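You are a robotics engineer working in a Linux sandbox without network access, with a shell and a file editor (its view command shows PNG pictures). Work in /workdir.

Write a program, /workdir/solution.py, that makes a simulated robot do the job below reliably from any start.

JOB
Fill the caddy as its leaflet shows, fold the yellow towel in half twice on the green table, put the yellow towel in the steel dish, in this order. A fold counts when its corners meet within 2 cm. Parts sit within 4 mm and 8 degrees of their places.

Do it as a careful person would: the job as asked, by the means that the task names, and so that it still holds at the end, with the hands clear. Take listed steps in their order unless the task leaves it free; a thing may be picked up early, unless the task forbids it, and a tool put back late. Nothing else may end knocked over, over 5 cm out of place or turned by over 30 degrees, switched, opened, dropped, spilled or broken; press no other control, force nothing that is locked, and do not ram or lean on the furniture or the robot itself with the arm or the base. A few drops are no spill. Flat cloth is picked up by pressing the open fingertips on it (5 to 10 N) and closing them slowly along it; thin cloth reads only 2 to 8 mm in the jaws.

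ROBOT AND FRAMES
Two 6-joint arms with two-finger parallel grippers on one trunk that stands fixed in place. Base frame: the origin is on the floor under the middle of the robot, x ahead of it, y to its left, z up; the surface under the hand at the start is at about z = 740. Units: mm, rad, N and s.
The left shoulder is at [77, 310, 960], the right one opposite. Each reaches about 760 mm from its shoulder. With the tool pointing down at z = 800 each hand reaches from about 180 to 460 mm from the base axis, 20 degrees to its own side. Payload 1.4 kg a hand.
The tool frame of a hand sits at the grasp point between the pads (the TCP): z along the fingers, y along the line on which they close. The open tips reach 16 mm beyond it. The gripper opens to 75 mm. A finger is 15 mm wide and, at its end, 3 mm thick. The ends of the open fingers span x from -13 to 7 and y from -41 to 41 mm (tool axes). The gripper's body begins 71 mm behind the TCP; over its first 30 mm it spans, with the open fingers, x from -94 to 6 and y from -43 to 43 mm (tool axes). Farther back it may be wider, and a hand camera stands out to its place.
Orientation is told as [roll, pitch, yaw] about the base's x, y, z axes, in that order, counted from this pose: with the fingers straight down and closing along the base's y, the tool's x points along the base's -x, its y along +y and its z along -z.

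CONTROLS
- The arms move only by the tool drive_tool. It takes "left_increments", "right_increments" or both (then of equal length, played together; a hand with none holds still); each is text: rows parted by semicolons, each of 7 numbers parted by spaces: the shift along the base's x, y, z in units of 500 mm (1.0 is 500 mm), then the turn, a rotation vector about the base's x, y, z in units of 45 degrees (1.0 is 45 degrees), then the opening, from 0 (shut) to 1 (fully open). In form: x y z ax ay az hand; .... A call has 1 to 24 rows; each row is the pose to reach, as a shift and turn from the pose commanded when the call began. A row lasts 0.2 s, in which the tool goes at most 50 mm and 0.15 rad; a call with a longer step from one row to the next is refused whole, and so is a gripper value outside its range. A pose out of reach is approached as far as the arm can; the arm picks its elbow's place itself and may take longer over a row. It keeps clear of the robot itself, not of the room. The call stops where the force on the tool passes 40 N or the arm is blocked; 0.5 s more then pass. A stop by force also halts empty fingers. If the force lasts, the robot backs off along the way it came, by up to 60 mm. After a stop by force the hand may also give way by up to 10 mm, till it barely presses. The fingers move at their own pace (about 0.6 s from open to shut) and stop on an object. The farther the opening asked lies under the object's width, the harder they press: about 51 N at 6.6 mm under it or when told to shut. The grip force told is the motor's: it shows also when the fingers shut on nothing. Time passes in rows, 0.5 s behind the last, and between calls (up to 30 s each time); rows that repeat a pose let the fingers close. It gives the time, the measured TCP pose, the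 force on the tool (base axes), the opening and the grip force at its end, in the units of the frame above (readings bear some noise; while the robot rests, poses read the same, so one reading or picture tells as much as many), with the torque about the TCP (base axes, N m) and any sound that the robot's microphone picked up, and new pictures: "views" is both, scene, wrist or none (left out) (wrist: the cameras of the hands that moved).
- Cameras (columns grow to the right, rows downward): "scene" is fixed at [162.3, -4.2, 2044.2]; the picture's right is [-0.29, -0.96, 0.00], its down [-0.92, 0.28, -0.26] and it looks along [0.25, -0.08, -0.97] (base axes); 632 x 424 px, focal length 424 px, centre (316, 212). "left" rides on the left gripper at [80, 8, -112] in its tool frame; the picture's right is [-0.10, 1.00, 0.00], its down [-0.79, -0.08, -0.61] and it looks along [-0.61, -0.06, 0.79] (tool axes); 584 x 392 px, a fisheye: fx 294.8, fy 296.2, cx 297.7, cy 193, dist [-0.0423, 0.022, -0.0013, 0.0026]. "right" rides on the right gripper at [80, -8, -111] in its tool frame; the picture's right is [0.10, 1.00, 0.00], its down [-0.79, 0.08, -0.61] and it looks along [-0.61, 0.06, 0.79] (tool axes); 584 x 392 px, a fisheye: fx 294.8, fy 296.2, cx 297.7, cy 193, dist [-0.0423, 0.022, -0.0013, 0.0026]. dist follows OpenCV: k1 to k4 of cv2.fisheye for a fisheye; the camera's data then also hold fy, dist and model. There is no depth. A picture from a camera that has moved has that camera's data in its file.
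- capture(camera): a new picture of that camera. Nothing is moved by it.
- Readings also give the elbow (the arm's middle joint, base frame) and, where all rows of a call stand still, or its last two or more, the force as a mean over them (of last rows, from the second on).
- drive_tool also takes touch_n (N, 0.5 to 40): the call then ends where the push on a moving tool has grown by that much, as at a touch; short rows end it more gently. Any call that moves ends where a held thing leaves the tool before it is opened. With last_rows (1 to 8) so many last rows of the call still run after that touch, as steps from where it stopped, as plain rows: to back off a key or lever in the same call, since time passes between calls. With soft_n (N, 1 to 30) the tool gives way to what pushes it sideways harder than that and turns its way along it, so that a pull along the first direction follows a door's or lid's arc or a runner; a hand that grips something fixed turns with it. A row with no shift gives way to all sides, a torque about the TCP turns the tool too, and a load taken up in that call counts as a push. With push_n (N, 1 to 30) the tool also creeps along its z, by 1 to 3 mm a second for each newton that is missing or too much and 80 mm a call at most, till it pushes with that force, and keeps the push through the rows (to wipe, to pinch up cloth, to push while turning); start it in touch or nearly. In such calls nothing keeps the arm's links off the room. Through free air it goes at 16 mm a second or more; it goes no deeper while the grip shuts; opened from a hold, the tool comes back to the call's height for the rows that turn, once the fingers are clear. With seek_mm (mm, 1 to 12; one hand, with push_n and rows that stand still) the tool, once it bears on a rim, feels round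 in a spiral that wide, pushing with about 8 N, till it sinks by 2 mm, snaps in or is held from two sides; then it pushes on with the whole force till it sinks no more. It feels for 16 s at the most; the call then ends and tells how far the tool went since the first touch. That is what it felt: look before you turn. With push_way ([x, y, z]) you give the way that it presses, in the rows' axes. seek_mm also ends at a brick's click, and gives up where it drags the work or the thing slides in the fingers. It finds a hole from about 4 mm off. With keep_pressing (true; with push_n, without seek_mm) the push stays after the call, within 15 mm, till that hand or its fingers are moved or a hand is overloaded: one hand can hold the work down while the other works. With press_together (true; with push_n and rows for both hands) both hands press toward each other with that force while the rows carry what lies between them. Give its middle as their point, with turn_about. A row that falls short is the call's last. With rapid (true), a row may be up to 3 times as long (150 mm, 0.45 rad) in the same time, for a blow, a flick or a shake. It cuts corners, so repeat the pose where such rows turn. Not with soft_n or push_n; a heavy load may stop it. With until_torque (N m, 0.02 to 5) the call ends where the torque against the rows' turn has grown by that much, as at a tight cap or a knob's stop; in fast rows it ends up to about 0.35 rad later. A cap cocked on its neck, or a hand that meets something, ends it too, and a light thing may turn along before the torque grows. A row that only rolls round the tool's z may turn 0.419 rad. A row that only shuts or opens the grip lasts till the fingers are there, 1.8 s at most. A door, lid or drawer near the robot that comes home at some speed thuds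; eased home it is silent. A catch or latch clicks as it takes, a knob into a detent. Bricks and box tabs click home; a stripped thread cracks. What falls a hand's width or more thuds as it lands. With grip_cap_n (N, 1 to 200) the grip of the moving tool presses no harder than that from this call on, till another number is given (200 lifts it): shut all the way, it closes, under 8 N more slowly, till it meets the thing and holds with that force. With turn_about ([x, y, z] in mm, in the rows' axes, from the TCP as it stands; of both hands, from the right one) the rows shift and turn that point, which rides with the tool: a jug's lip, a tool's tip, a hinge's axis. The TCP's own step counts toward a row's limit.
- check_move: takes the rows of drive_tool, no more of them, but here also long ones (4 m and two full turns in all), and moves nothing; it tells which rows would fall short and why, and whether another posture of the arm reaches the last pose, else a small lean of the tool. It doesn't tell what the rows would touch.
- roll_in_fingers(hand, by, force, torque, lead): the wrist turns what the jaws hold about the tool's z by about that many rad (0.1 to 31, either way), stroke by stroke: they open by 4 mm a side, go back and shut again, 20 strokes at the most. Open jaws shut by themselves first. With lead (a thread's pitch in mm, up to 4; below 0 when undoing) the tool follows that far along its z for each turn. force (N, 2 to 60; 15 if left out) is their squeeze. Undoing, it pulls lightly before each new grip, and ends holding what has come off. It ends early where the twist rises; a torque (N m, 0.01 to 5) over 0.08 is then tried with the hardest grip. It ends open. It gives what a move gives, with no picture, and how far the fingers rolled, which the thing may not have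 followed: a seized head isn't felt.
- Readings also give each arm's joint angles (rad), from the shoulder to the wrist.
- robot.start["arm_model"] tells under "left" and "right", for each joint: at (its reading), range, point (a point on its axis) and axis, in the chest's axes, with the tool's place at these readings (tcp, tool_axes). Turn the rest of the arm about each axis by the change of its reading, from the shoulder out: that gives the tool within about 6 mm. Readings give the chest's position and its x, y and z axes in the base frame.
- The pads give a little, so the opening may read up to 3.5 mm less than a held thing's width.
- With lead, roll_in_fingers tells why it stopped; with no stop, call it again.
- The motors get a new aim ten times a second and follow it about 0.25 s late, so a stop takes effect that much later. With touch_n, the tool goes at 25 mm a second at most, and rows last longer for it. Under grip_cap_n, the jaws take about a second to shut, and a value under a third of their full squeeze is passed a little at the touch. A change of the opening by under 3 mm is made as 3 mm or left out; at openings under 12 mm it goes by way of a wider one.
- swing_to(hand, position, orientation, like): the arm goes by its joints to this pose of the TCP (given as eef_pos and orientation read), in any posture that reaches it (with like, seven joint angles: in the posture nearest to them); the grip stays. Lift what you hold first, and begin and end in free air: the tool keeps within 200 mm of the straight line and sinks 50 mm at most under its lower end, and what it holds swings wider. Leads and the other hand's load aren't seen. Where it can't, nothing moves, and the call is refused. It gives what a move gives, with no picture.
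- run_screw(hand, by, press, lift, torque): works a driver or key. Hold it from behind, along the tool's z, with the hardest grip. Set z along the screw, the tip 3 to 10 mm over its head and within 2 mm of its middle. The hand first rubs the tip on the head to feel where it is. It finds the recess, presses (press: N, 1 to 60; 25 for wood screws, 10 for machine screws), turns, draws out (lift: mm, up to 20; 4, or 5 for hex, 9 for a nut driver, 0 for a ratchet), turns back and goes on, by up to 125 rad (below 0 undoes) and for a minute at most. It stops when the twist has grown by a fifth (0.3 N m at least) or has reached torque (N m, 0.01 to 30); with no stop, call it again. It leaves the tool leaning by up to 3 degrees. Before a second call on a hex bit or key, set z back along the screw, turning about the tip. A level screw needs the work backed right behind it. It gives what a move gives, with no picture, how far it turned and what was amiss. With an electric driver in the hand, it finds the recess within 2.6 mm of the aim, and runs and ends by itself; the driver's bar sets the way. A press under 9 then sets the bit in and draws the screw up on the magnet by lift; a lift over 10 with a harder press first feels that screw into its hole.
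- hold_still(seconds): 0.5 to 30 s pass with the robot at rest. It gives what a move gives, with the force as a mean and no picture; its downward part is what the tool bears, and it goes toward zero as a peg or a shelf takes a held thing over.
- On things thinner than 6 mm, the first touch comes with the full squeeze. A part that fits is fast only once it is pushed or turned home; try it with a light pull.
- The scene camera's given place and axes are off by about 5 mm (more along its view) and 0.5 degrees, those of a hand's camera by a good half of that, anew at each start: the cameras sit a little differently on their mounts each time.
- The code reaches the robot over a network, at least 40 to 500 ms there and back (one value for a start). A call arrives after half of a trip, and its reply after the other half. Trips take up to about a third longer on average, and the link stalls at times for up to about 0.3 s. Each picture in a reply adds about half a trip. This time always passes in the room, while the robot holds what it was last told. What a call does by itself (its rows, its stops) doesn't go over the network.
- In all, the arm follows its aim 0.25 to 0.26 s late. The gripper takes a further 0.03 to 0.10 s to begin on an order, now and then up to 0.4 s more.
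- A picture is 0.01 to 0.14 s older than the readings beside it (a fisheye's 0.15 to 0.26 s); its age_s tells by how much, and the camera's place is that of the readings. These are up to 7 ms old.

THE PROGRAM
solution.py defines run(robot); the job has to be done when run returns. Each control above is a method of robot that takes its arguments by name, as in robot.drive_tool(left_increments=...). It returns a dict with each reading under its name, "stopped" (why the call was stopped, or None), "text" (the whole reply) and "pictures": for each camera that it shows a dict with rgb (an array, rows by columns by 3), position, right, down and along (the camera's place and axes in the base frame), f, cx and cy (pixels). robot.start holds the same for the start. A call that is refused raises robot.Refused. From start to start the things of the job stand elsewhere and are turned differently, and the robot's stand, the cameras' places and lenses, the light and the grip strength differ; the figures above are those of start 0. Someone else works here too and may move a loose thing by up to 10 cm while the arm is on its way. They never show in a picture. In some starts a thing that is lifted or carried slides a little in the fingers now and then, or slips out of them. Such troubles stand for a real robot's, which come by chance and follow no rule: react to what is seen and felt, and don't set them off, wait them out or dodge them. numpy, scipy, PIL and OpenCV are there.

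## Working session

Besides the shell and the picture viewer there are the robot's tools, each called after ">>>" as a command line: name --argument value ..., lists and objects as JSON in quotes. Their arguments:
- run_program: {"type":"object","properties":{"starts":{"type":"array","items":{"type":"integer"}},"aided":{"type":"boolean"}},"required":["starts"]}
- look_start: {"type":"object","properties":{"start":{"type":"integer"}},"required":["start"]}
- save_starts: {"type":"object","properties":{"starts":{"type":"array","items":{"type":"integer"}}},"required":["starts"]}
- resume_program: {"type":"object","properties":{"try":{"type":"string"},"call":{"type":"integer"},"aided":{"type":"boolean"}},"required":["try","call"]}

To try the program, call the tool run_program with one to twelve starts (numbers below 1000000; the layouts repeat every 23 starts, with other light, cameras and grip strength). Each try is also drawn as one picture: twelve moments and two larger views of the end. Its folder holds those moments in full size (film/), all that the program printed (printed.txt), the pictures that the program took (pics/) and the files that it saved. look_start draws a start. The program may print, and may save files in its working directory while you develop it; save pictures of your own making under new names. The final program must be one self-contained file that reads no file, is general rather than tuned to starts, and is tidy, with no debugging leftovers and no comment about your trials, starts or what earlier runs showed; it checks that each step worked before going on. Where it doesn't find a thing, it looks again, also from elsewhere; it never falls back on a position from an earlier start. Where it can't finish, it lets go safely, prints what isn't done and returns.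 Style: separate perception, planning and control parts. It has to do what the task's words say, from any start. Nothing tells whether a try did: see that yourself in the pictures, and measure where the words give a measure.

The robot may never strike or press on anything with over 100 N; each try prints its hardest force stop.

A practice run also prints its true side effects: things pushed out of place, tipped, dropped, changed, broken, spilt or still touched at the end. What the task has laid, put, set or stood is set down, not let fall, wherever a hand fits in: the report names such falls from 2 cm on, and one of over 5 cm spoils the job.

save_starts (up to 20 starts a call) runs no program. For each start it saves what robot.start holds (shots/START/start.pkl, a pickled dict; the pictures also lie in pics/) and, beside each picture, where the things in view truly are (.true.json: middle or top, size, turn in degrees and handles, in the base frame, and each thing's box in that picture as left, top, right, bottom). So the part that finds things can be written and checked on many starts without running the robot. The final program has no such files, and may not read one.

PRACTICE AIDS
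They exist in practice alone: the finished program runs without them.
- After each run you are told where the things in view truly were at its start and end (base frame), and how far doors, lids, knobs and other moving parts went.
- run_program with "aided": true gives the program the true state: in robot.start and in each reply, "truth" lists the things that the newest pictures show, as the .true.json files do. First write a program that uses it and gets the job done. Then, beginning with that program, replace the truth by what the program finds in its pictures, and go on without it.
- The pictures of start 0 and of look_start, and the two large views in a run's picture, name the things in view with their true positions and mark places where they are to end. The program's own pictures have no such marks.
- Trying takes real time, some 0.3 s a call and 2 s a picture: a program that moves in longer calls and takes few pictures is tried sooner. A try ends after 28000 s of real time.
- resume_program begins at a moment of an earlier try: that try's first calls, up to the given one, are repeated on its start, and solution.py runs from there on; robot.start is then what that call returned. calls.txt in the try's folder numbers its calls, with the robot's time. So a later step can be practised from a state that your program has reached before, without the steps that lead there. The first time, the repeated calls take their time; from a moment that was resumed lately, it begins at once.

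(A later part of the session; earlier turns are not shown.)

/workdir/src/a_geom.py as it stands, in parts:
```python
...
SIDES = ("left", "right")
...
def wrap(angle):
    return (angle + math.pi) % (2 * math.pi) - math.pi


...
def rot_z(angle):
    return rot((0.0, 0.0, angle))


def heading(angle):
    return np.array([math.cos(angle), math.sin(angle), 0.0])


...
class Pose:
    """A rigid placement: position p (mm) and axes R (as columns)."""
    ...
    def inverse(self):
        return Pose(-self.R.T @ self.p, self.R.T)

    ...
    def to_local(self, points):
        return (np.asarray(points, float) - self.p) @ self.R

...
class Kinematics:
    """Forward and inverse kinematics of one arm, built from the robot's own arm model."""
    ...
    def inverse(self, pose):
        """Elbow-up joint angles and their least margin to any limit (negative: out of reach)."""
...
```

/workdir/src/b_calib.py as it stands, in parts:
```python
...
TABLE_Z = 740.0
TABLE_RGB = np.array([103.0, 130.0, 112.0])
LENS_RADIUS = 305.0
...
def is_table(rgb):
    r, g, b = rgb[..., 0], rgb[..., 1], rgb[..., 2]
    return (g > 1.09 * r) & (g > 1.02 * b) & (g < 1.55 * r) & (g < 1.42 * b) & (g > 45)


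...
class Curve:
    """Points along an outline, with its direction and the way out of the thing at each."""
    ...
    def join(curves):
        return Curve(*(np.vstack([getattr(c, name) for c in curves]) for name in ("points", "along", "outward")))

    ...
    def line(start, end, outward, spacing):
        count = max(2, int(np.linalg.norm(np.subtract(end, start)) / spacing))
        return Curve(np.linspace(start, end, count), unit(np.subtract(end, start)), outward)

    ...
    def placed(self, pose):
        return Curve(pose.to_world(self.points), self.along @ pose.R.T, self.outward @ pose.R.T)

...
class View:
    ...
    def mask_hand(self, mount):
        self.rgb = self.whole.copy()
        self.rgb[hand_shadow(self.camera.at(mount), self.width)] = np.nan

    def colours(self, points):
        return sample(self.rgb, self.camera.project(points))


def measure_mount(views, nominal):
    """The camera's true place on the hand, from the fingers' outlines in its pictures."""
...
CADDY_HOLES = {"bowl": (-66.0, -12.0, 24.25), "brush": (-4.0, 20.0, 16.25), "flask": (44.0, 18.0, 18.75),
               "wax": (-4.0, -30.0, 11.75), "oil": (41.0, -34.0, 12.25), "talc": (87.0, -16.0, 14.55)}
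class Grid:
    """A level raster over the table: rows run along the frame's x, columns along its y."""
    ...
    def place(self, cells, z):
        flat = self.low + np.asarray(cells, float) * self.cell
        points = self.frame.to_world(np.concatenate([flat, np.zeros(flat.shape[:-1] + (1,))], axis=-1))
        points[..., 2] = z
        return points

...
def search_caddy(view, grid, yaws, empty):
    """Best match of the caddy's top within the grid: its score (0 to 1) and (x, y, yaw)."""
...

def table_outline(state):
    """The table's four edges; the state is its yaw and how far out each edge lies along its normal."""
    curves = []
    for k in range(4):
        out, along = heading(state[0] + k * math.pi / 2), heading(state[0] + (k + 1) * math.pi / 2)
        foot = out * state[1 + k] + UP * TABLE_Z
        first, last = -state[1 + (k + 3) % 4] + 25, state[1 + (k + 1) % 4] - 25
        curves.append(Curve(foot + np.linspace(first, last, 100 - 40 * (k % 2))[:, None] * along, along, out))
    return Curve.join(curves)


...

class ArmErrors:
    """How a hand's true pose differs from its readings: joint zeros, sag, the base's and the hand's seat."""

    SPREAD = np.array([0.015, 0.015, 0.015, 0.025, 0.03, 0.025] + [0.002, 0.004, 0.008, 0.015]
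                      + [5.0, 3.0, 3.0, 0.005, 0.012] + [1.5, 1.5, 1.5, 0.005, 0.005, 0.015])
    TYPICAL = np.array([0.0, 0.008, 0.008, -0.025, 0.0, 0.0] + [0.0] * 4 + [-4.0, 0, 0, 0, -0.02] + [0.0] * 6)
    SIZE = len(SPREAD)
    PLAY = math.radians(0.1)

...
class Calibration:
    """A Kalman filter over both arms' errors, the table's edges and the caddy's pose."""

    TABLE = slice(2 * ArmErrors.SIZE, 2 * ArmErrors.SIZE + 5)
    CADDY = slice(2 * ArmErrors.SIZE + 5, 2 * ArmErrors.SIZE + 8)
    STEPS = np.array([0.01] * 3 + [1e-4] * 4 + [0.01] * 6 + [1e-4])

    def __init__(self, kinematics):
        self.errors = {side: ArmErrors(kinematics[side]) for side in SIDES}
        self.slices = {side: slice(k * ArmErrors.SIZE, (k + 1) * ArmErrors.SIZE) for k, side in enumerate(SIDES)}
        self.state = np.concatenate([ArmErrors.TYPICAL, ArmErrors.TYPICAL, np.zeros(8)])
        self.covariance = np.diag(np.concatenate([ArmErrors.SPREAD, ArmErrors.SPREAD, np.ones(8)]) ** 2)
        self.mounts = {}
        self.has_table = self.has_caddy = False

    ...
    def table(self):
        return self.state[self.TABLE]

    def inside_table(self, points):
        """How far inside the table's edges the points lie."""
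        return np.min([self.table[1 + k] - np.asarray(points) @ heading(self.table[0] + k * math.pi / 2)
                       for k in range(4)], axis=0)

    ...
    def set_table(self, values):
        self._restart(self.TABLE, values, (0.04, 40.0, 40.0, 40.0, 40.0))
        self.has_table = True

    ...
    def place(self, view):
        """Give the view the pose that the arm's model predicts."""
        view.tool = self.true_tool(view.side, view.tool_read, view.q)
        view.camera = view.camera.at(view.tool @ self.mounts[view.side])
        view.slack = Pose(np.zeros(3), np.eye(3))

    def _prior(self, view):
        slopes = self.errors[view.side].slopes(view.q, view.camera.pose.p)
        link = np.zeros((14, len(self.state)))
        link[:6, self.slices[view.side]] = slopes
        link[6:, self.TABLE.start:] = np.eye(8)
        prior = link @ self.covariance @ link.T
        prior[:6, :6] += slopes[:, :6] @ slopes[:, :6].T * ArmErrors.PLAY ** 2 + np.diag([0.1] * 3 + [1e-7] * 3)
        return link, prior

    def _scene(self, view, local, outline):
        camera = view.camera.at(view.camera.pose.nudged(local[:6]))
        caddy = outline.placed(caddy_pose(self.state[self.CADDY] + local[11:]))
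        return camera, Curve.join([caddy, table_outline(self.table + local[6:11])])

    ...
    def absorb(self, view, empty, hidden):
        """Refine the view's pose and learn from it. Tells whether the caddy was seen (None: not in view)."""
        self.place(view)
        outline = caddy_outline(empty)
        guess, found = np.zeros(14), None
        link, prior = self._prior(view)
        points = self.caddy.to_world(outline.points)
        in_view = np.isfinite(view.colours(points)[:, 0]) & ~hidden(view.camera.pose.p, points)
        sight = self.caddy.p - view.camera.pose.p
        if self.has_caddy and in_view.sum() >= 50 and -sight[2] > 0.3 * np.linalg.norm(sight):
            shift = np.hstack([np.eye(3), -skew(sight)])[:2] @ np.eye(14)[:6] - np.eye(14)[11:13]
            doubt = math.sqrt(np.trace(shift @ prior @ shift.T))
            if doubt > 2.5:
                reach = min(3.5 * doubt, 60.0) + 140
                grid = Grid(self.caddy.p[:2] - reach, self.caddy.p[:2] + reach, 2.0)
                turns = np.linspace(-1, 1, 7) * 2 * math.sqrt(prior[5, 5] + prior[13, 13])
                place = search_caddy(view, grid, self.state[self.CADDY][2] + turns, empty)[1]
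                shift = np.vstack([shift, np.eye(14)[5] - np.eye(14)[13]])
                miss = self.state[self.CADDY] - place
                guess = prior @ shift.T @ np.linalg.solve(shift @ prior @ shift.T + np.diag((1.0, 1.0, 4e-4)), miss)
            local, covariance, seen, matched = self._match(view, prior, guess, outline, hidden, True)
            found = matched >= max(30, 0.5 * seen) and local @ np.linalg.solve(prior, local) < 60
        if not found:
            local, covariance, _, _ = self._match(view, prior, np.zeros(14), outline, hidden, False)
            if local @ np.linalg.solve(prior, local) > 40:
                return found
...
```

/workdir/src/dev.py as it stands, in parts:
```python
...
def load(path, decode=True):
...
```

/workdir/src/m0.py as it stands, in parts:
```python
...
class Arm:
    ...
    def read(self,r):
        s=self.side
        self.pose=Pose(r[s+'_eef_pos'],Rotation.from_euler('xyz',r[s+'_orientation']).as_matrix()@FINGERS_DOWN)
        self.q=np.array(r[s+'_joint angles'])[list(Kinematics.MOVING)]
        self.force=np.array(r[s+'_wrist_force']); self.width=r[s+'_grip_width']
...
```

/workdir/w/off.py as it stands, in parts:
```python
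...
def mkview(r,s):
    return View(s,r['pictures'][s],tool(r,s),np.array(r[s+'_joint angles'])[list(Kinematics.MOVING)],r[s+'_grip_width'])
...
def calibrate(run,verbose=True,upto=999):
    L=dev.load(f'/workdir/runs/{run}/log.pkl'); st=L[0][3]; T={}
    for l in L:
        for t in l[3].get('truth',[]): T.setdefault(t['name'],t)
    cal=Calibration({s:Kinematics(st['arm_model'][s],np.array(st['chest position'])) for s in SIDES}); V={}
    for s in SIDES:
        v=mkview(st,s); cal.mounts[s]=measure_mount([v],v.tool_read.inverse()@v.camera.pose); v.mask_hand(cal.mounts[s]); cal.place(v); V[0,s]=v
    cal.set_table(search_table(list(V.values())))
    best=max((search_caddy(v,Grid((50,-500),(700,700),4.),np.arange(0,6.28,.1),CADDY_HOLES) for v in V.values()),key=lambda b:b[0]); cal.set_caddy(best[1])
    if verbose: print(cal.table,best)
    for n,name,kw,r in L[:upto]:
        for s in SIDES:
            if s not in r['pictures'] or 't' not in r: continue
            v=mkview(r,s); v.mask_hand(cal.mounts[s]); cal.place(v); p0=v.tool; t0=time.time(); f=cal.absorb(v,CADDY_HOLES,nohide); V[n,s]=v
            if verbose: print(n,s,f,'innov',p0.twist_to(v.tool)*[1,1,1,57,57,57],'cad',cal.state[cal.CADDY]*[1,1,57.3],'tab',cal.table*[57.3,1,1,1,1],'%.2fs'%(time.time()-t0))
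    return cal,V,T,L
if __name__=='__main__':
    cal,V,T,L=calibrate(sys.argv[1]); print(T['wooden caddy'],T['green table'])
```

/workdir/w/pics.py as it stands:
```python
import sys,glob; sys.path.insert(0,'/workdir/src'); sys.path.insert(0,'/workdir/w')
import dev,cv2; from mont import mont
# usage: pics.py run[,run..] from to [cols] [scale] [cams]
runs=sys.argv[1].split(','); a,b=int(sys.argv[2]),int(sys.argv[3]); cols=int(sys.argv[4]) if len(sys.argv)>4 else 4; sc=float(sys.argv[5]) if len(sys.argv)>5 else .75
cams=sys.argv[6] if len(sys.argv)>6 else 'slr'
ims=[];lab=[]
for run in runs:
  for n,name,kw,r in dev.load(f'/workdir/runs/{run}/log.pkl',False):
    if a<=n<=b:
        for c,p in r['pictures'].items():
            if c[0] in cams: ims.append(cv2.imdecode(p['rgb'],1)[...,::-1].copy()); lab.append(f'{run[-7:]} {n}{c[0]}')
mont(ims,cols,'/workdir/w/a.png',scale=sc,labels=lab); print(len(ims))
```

View /workdir/w/a.png

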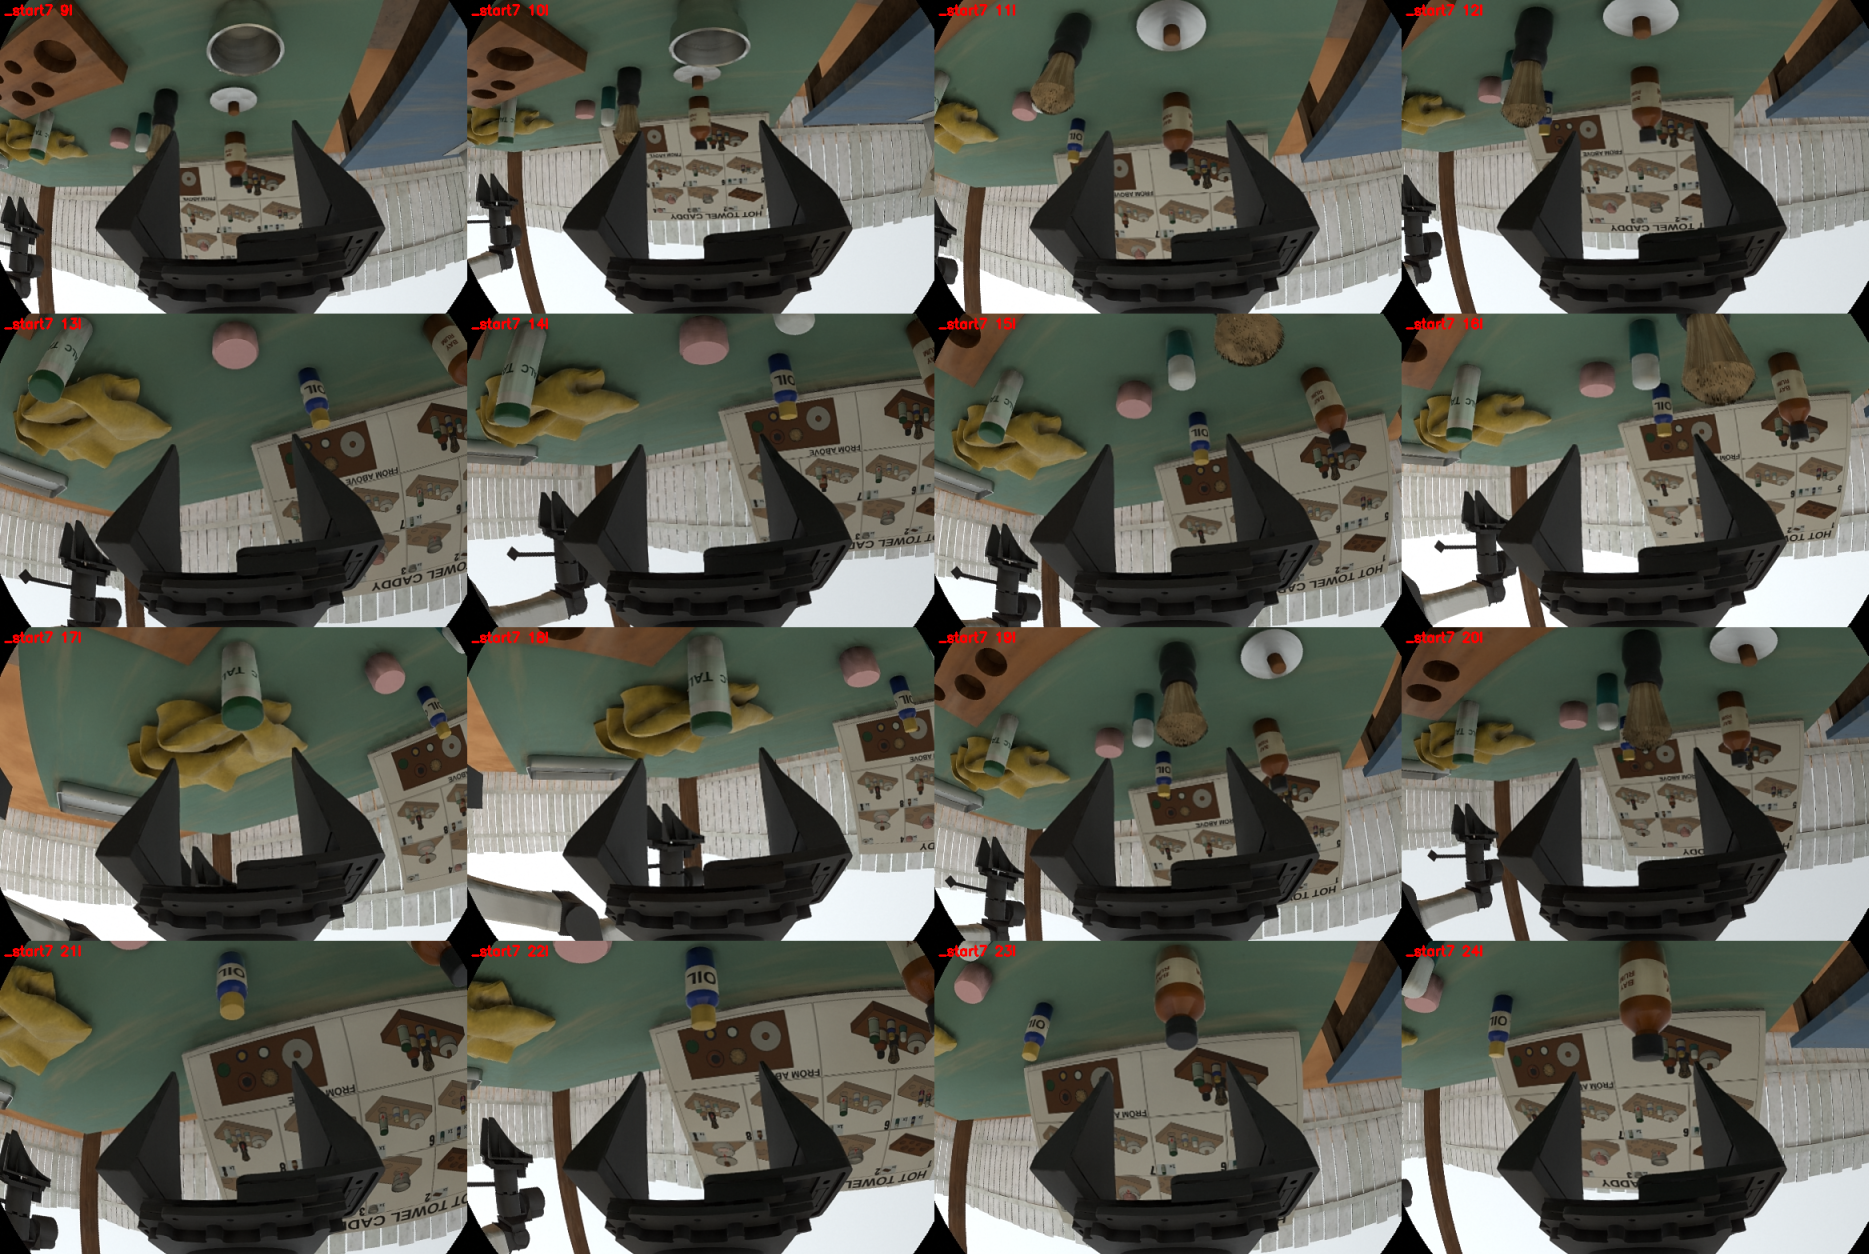

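View /workdir/start0/pics/000_scene.png

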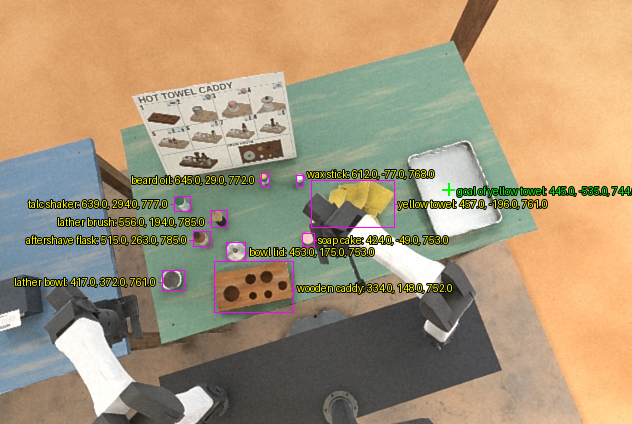

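```bash
cd /workdir; cat > w/lay.py <<'E'
import json,glob,numpy as np
for s in range(23):
    T={}
    for f in glob.glob(f'/workdir/shots/{s}/**/*.true.json',recursive=True):
        j=json.load(open(f)); j=j['things'] if isinstance(j,dict) else j
        for t in j: T.setdefault(t['name'],t)
    g=lambda n:(np.round(T[n].get('centre',T[n].get('top'))[:2]).astype(int).tolist(),T[n].get('yaw')) if n in T else None
    print(s,'tab',g('green table'),'cad',g('wooden caddy'),'tow',g('yellow towel'),'dish',g('steel dish'))
    if s==0: print(T['yellow towel']); print(T['steel dish']); print(T.keys())
E
python3 w/lay.py; python3 w/pics.py 005_start2,005_start4 0 99 5 0.62 lr
```

```text
0 tab ([610, -150], -90.0) cad ([334, 148], -96.0) tow ([457, -196], None) dish ([445, -535], -90.0)
{'name': 'yellow towel', 'centre': [457.0, -196.0, 761.0], 'corners': [[378.0, -171.0, 743.0], [489.0, -355.0, 743.0], [562.0, -224.0, 744.0], [479.0, -77.0, 752.0]], 'top_z': 802.0, 'own_corners': [[446.0, -113.0, 746.0], [368.0, -255.0, 748.0], [489.0, -355.0, 743.0], [538.0, -161.0, 743.0]], 'lies_open': 0.32, 'box': [311, 180, 394, 227]}
{'name': 'steel dish', 'top': [445.0, -535.0, 744.0], 'size': [204.0, 274.0], 'yaw': -90.0}
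dict_keys(['wooden caddy', 'lather bowl', 'lather brush', 'wax stick', 'aftershave flask', 'talc shaker', 'beard oil', 'soap cake', 'bowl lid', 'yellow towel', 'green table', 'steel dish'])
1 tab ([560, -200], -90.0) cad ([309, 180], -78.0) tow ([526, -230], None) dish ([395, -585], -90.0)
2 tab ([560, 0], -90.0) cad ([283, 381], -86.0) tow ([476, -36], None) dish ([395, -385], -90.0)
3 tab ([460, -250], -90.0) cad ([233, 109], -90.0) tow ([326, -301], None) dish ([295, -635], -90.0)
4 tab ([560, -150], -90.0) cad ([289, 181], -91.0) tow ([442, -159], None) dish ([395, -535], -90.0)
5 tab ([560, -200], -90.0) cad ([375, 71], -88.0) tow ([443, -212], None) dish ([395, -585], -90.0)
6 tab ([510, -100], -90.0) cad ([261, 223], -96.0) tow ([405, -77], None) dish ([345, -485], -90.0)
7 tab ([560, -200], -90.0) cad ([307, 35], -90.0) tow ([458, -186], None) dish ([395, -585], -90.0)
8 tab ([510, -100], -90.0) cad ([250, 231], -95.0) tow ([402, -67], None) dish ([345, -485], -90.0)
9 tab ([460, -150], -90.0) cad ([217, 151], -96.0) tow ([411, -200], None) dish ([295, -535], -90.0)
10 tab ([560, -100], -90.0) cad ([291, 224], -85.0) tow ([428, -141], None) dish ([395, -485], -90.0)
11 tab ([610, -50], -90.0) cad ([340, 323], -97.0) tow ([465, -84], None) dish ([445, -435], -90.0)
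12 tab ([560, -250], -90.0) cad ([295, 86], -86.0) tow ([452, -309], None) dish ([395, -635], -90.0)
13 tab ([510, -150], -90.0) cad ([295, 181], -94.0) tow ([359, -212], None) dish ([345, -535], -90.0)
14 tab ([460, -150], -90.0) cad ([201, -19], 96.0) tow ([356, -201], None) dish ([295, -535], -90.0)
15 tab ([560, -100], -90.0) cad ([374, 253], -79.0) tow ([436, -116], None) dish ([395, -485], -90.0)
16 tab ([610, -50], -90.0) cad ([343, 300], -99.0) tow ([498, -118], None) dish ([445, -435], -90.0)
17 tab ([560, -250], -90.0) cad ([381, -35], -87.0) tow ([474, -293], None) dish ([395, -635], -90.0)
18 tab ([560, -50], -90.0) cad ([363, 275], -94.0) tow ([507, -69], None) dish ([395, -435], -90.0)
19 tab ([560, 0], -90.0) cad ([300, 267], -77.0) tow ([523, -22], None) dish ([395, -385], -90.0)
20 tab ([560, -150], -90.0) cad ([281, 131], -91.0) tow ([418, -132], None) dish ([395, -535], -90.0)
21 tab ([560, -150], -90.0) cad ([292, 138], -81.0) tow ([463, -144], None) dish ([395, -535], -90.0)
22 tab ([560, -150], -90.0) cad ([292, 184], -94.0) tow ([501, -202], None) dish ([395, -535], -90.0)
19
```

View /workdir/w/a.png

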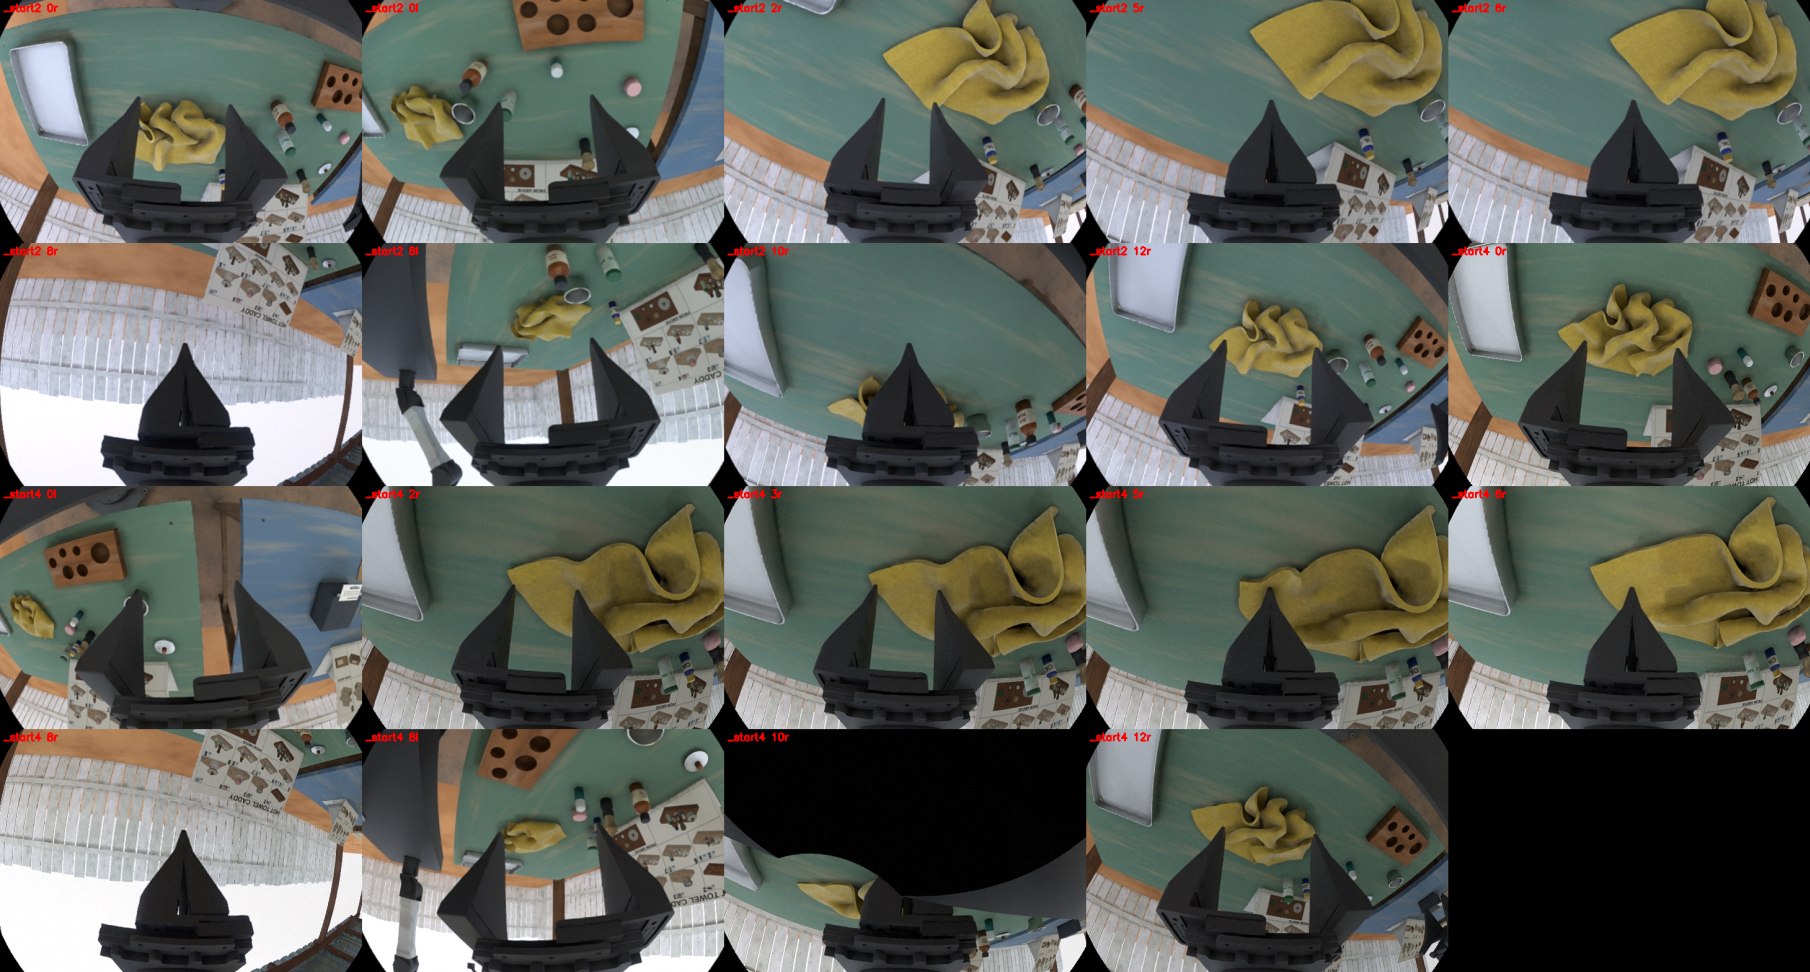

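```bash
cd /workdir; python3 w/pics.py 005_start10,005_start15 1 99 5 0.62 lr; ls runs/005_start10 runs/005_start10/film; cat runs/005_start10/calls.txt | cut -c1-220; cat runs/005_start10/printed.txt | head -30 | cut -c1-250
```

```text
16
runs/005_start10:
calls.txt
dbg.txt
film
film.png
log.pkl
pics
printed.txt
solution.py

runs/005_start10/film:
00_0s.png
01_8s.png
02_8s.png
03_16s.png
04_24s.png
05_26s.png
06_26s.png
07_32s.png
08_34s.png
09_38s.png
10_38s.png
11_38s.png
1 2.8 s drive_tool
2 8.0 s drive_tool
3 10.4 s drive_tool
4 12.1 s drive_tool
5 15.9 s drive_tool
6 17.8 s drive_tool
7 23.7 s drive_tool
8 25.2 s drive_tool
9 26.2 s drive_tool
10 32.5 s drive_tool
11 33.7 s drive_tool
12 35.6 s drive_tool
13 37.9 s drive_tool
STOP stopped in row 7 (right hand): the force on the tool changed by as much as was asked; the commanded pose now lies on the row's line, as far along as the tool got []
STOP None ["right hand out of reach, approached as far as the arm can: row 2 (row 2: the arm would meet the robot's body; short by 14.0 mm and 0.017 rad)"]
```

View /workdir/w/a.png

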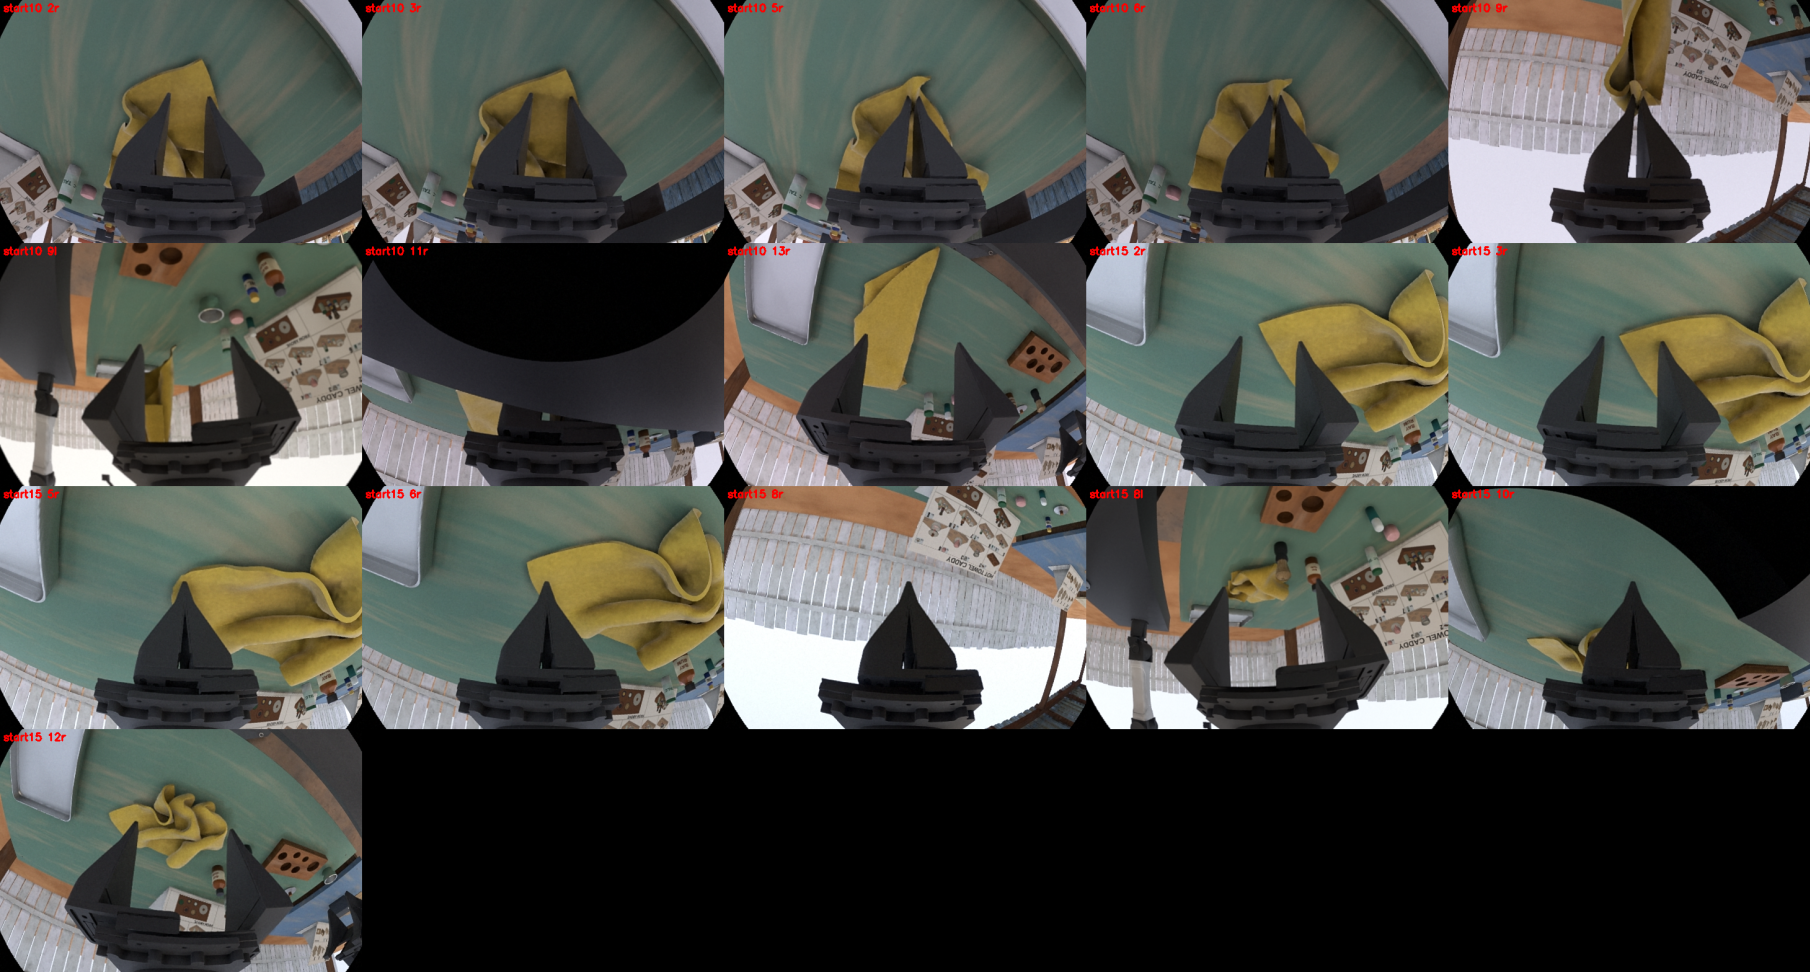

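```bash
cd /workdir; python3 - <<'E'
import re
s=open('src/b_calib.py').read()
a=s.index('def table_outline(state):'); b=s.index('class ArmErrors:')
s=s[:a]+'''def table_pose(state):
    return Pose((state[0], state[1], TABLE_Z), rot_z(state[2]))


def table_outline(state):
    hx, hy = TABLE_HALF
    curves = []
    for sign in (1.0, -1.0):
        curves.append(Curve.line((25 - hx, sign * hy, 0), (hx - 25, sign * hy, 0), (0, sign, 0), 11.0))
        curves.append(Curve.line((sign * hx, 25 - hy, 0), (sign * hx, hy - 25, 0), (sign, 0, 0), 11.0))
    return Curve.join(curves).placed(table_pose(state))


def search_table(views):
    """A first guess at the table's (x, y, yaw): where its top covers the green that the views show."""
    best = (-np.inf, None)
    for yaw in np.radians(np.arange(-20.0, 20.1, 2.0)):
        grid = Grid((-100, -1200), (1300, 1000), 10.0, Pose(np.zeros(3), rot_z(yaw)))
        points = grid.points(TABLE_Z)
        evidence = np.zeros(grid.shape, np.float32)
        for view in views:
            rgb = view.colours(points)
            sight = view.camera.pose.p - points
            steep = np.clip(sight[..., 2] / np.linalg.norm(sight, axis=-1) - 0.25, 0.0, 1.0)
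            evidence += np.where(is_table(rgb), 1.0, -0.25) * np.isfinite(rgb[..., 0]) * steep
        size = tuple(int(n) | 1 for n in 2 * TABLE_HALF[::-1] / grid.cell)
        score = cv2.boxFilter(evidence, -1, size, normalize=False, borderType=cv2.BORDER_CONSTANT)
        cell = np.unravel_index(score.argmax(), score.shape)
        if score[cell] > best[0]:
            best = (score[cell], np.array([*grid.place(cell, 0.0)[:2], yaw]))
    return best[1]


'''+s[b:]
s=s.replace('TABLE_RGB =','TABLE_HALF = np.array([360.0, 600.0])\nTABLE_RGB =',1)
s=s.replace('''    TABLE = slice(2 * ArmErrors.SIZE, 2 * ArmErrors.SIZE + 5)
    CADDY = slice(2 * ArmErrors.SIZE + 5, 2 * ArmErrors.SIZE + 8)
    STEPS = np.array([0.01] * 3 + [1e-4] * 4 + [0.01] * 6 + [1e-4])''','''    TABLE = slice(2 * ArmErrors.SIZE, 2 * ArmErrors.SIZE + 3)
    CADDY = slice(2 * ArmErrors.SIZE + 3, 2 * ArmErrors.SIZE + 6)
    STEPS = np.array([0.01] * 3 + [1e-4] * 3 + [0.01, 0.01, 1e-4] * 2)''')
s=s.replace('np.zeros(8)])','np.zeros(6)])').replace('np.ones(8)])','np.ones(6)])')
s=s.replace('''        return self.state[self.TABLE]

''','''        return table_pose(self.state[self.TABLE])

''')
s=s.replace('''        return np.min([self.table[1 + k] - np.asarray(points) @ heading(self.table[0] + k * math.pi / 2)
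                       for k in range(4)], axis=0)''','''        return np.min(TABLE_HALF - np.abs(self.table.to_local(points)[..., :2]), axis=-1)''')
s=s.replace('(0.04, 40.0, 40.0, 40.0, 40.0)','(30.0, 30.0, 0.05)')
s=s.replace('np.zeros((14, len','np.zeros((12, len').replace('= np.eye(8)','= np.eye(6)').replace('local[11:]','local[9:]').replace('table_outline(self.table + local[6:11])','table_outline(self.state[self.TABLE] + local[6:9])')
s=s.replace('np.zeros(14)','np.zeros(12)').replace('np.eye(14)[:6] - np.eye(14)[11:13]','np.eye(12)[:6] - np.eye(12)[9:11]').replace('prior[13, 13]','prior[11, 11]').replace('np.eye(14)[5] - np.eye(14)[13]','np.eye(12)[5] - np.eye(12)[11]')
s=s.replace("both arms' errors, the table's edges and the caddy's pose","both arms' errors and the poses of the table and the caddy")
open('src/b_calib.py','w').write(s)
s=open('w/off.py').read()
s=s.replace("if verbose: print(cal.table,best)","if verbose: print(cal.state[cal.TABLE]*[1,1,57.3],best)").replace("cal.table*[57.3,1,1,1,1]","cal.state[cal.TABLE]*[1,1,57.3]")
s=s.replace("print(T['wooden caddy'],T['green table'])","print(T['wooden caddy']['centre'],T['wooden caddy']['yaw'],T['green table']['top'])")
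open('w/off.py','w').write(s)
E
grep -n "14" src/b_calib.py | grep -v "14\.\|-140\|140" ; for r in 006_start7 004_start0 004_start3; do python3 w/off.py $r | cut -c1-170 | sed -n '1,5p;12p;$p' ; python3 w/off.py $r | tail -3 | cut -c1-170; done
cat > w/t11.py <<'E'
from off import *
for k in range(0,40):
    st=pickle.load(open(f'/workdir/shots/{k}/start.pkl','rb'))
    import glob
    T={}
    for f in glob.glob(f'/workdir/shots/{k}/**/*.true.json',recursive=True):
        j=json.load(open(f)); j=j['things'] if isinstance(j,dict) else j
        for t in j: T.setdefault(t['name'],t)
    cal=Calibration({s:Kinematics(st['arm_model'][s],np.array(st['chest position'])) for s in SIDES}); V=[]
    for s in SIDES:
        v=mkview(st,s); cal.mounts[s]=measure_mount([v],v.tool_read.inverse()@v.camera.pose); v.mask_hand(cal.mounts[s]); cal.place(v); V.append(v)
    t=search_table(V); best=max((search_caddy(v,Grid((50,-500),(700,700),4.),np.arange(0,6.28,.1),CADDY_HOLES) for v in V),key=lambda b:b[0])
    print(k,(t-[*T['green table']['top'][:2],0])*[1,1,57.3],round(best[0],2),best[1][:2]-T['wooden caddy']['centre'][:2],round(math.degrees(wrap(best[1][2]-math.radians(T['wooden caddy']['yaw'])))),end=' | ' if k%2==0 else '\n')
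E
cd w; python3 t11.py
```

```text
276:        ring = np.where((beyond > 0) & (beyond < 14), 0.8, 0.0)
438:        for caddy_reach, table_reach, spread in ((7, 0, 2.0), (4, 30, 1.5), (3, 14, 1.0), (2, 5, 0.5), (2, 2, 0.3)):
[ 556.64 -180.68    2.  ] (0.7251502275466919, array([286. ,  60. ,   4.7]))
0 left True innov [ 0.62 -3.33  3.61 -1.62 -1.22  0.38] cad [298.94  30.25 269.27] tab [ 554.38 -180.77    0.5 ] 0.09s
0 right True innov [-1.16 -4.01  0.92 -0.93  0.6  -2.42] cad [304.55  31.53 270.49] tab [ 560.46 -204.62    0.5 ] 0.10s
1 left True innov [ 0.42  0.27 -4.56  0.26  0.31  0.06] cad [304.72  31.84 270.38] tab [ 559.02 -201.38    0.08] 0.09s
1 right None innov [-1.14  0.83 -3.16  0.24  0.49 -0.07] cad [304.19  31.83 270.26] tab [ 557.88 -202.14   -0.1 ] 0.03s
8 left True innov [-0.62 -2.97 -0.62 -0.18  0.03  0.1 ] cad [304.39  32.16 270.07] tab [ 557.27 -202.55   -0.28] 0.09s
[307.0, 35.0, 752.0] -90.0 [560.0, -200.0, 740.0]
31 left True innov [ 0.22 -1.08 -0.   -0.09 -0.12 -0.08] cad [304.12  32.58 269.98] tab [ 556.8  -202.82   -0.32] 0.03s
31 right None innov [-0.1   0.03  0.02 -0.01  0.02 -0.  ] cad [304.15  32.61 269.98] tab [ 556.85 -202.79   -0.32] 0.03s
[307.0, 35.0, 752.0] -90.0 [560.0, -200.0, 740.0]
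[ 610. -160.    0.] (0.8361071348190308, array([326. , 144. ,   4.6]))
0 left True innov [-4.78  1.97  2.59  1.05  1.36 -0.35] cad [333.28 150.54 264.41] tab [ 610. -160.    0.] 0.12s
0 right True innov [ 2.54  2.93  1.2   0.02 -1.32  0.04] cad [335.07 148.34 264.54] tab [ 609.96 -147.19    0.63] 0.12s
2 left True innov [ 3.39  0.37 -1.87  0.05  0.04 -0.32] cad [334.78 149.56 264.15] tab [ 611.6  -148.18    0.12] 0.11s
3 left True innov [-0.76 -1.78 -0.37 -0.22  0.17 -0.13] cad [334.75 149.89 264.13] tab [ 611.39 -148.22    0.09] 0.10s
10 left True innov [ 0.19 -0.41 -0.46 -0.05  0.14  0.03] cad [334.8  150.   264.18] tab [ 612.1 -147.4    0.2] 0.04s
[334.0, 148.0, 752.0] -96.0 [610.0, -150.0, 740.0]
33 right True innov [ 0.18 -0.14 -0.05 -0.03 -0.03 -0.03] cad [334.79 150.53 264.33] tab [ 612.73 -146.25    0.33] 0.03s
34 right True innov [-0.27  0.33 -0.13 -0.09 -0.03  0.13] cad [334.79 150.53 264.32] tab [ 612.72 -146.26    0.33] 0.04s
[334.0, 148.0, 752.0] -96.0 [610.0, -150.0, 740.0]
[ 368.45 -252.87    6.  ] (0.626446008682251, array([246. , 128. ,   4.7]))
0 left True innov [ 2.21  7.73  2.35  2.52 -0.18  0.53] cad [226.89 117.24 268.03] tab [ 368.45 -252.87    6.  ] 0.11s
0 right True innov [-3.71  0.5   1.06 -1.17  0.19  0.89] cad [233.08 112.69 269.05] tab [ 368.21 -250.33    5.33] 0.11s
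2 left True innov [-5.09 -1.28 -0.21 -0.23 -0.08  0.55] cad [235.   109.5  269.59] tab [ 368.41 -252.36    5.48] 0.10s
3 left True innov [-0.97  0.49 -0.14  0.01  0.05  0.14] cad [235.14 110.04 269.8 ] tab [ 360.64 -249.32   -0.23] 0.09s
10 left True innov [ 0.85 -1.21  0.14 -0.15 -0.21 -0.01] cad [234.59 110.15 270.02] tab [ 359.99 -248.54    0.11] 0.04s
[233.0, 109.0, 752.0] -90.0 [460.0, -250.0, 740.0]
33 right True innov [ 0.01  0.02 -0.11 -0.01  0.09 -0.04] cad [233.79 108.77 270.02] tab [ 370.18 -249.75    0.12] 0.03s
34 right True innov [ 0.57  0.43  0.3   0.05 -0.2  -0.05] cad [233.74 108.76 270.01] tab [ 369.99 -249.79    0.11] 0.04s
[233.0, 109.0, 752.0] -90.0 [460.0, -250.0, 740.0]
0 [  0. -10.   0.] 0.84 [-8. -4.] 0 | 1 [52.9  13.04  6.  ] 0.62 [ 25. -32.] 4
2 [10. 30.  0.] 0.56 [-5.  3.] 1 | 3 [-91.55  -2.87   6.  ] 0.63 [13. 19.] -1
4 [20. 20.  0.] 0.75 [13. 39.] 0 | 5 [27.32  0.38  2.  ] 0.76 [15. -7.] 3
6 [ -4.15 -27.73  -2.  ] 0.7 [ -7. -23.] 0 | 7 [-3.36 19.32  2.  ] 0.73 [-21.  25.] -1
8 [-3.1   2.25 -2.  ] 0.75 [-16.  13.] -1 | 9 [11.44  2.53  4.  ] 0.61 [-19. -15.] 0
10 [10. 10.  0.] 0.78 [3. 4.] 0 | 11 [ 0. 10.  0.] 0.87 [-10. -15.] 6
12 [-18.36   0.95  -2.  ] 0.74 [-5. 22.] 1 | 13 [ 5.15  1.93 -2.  ] 0.8 [-17. -13.] 3
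14 [ 48.97 -25.93  -4.  ] 0.57 [13. -9.] 1 | 15 [-2.44 20.49 -2.  ] 0.62 [32. 11.] -6
16 [ 0. 10.  0.] 0.7 [ -1. -16.] 3 | 17 [-8.02 10.59 -2.  ] 0.84 [ 9. -5.] -4
18 [ 0. 30.  0.] 0.66 [-17. -31.] 3 | 19 [10.  0.  0.] 0.74 [-6.  5.] -2
20 [  2.61 -11.15   4.  ] 0.86 [ 13. -15.] 0 | 21 [14.89 19.98  2.  ] 0.78 [ 6. 10.] -4
22 [ 0. 20.  0.] 0.72 [10. 16.] -2 | 23 [  0. -10.   0.] 0.84 [-8. -9.] 0Traceback (most recent call last):
  File "/workdir/w/t11.py", line 13, in <module>
    print(k,(t-[*T['green table']['top'][:2],0])*[1,1,57.3],round(best[0],2),best[1][:2]-T['wooden caddy']['centre'][:2],round(math.degrees(wrap(best[1][2]-math.radians(T['wooden caddy']['yaw'])))),end=' | ' if k%2==0 else '\n')
                 ~^^^^^^^^^^^^^^^
KeyError: 'green table'
```

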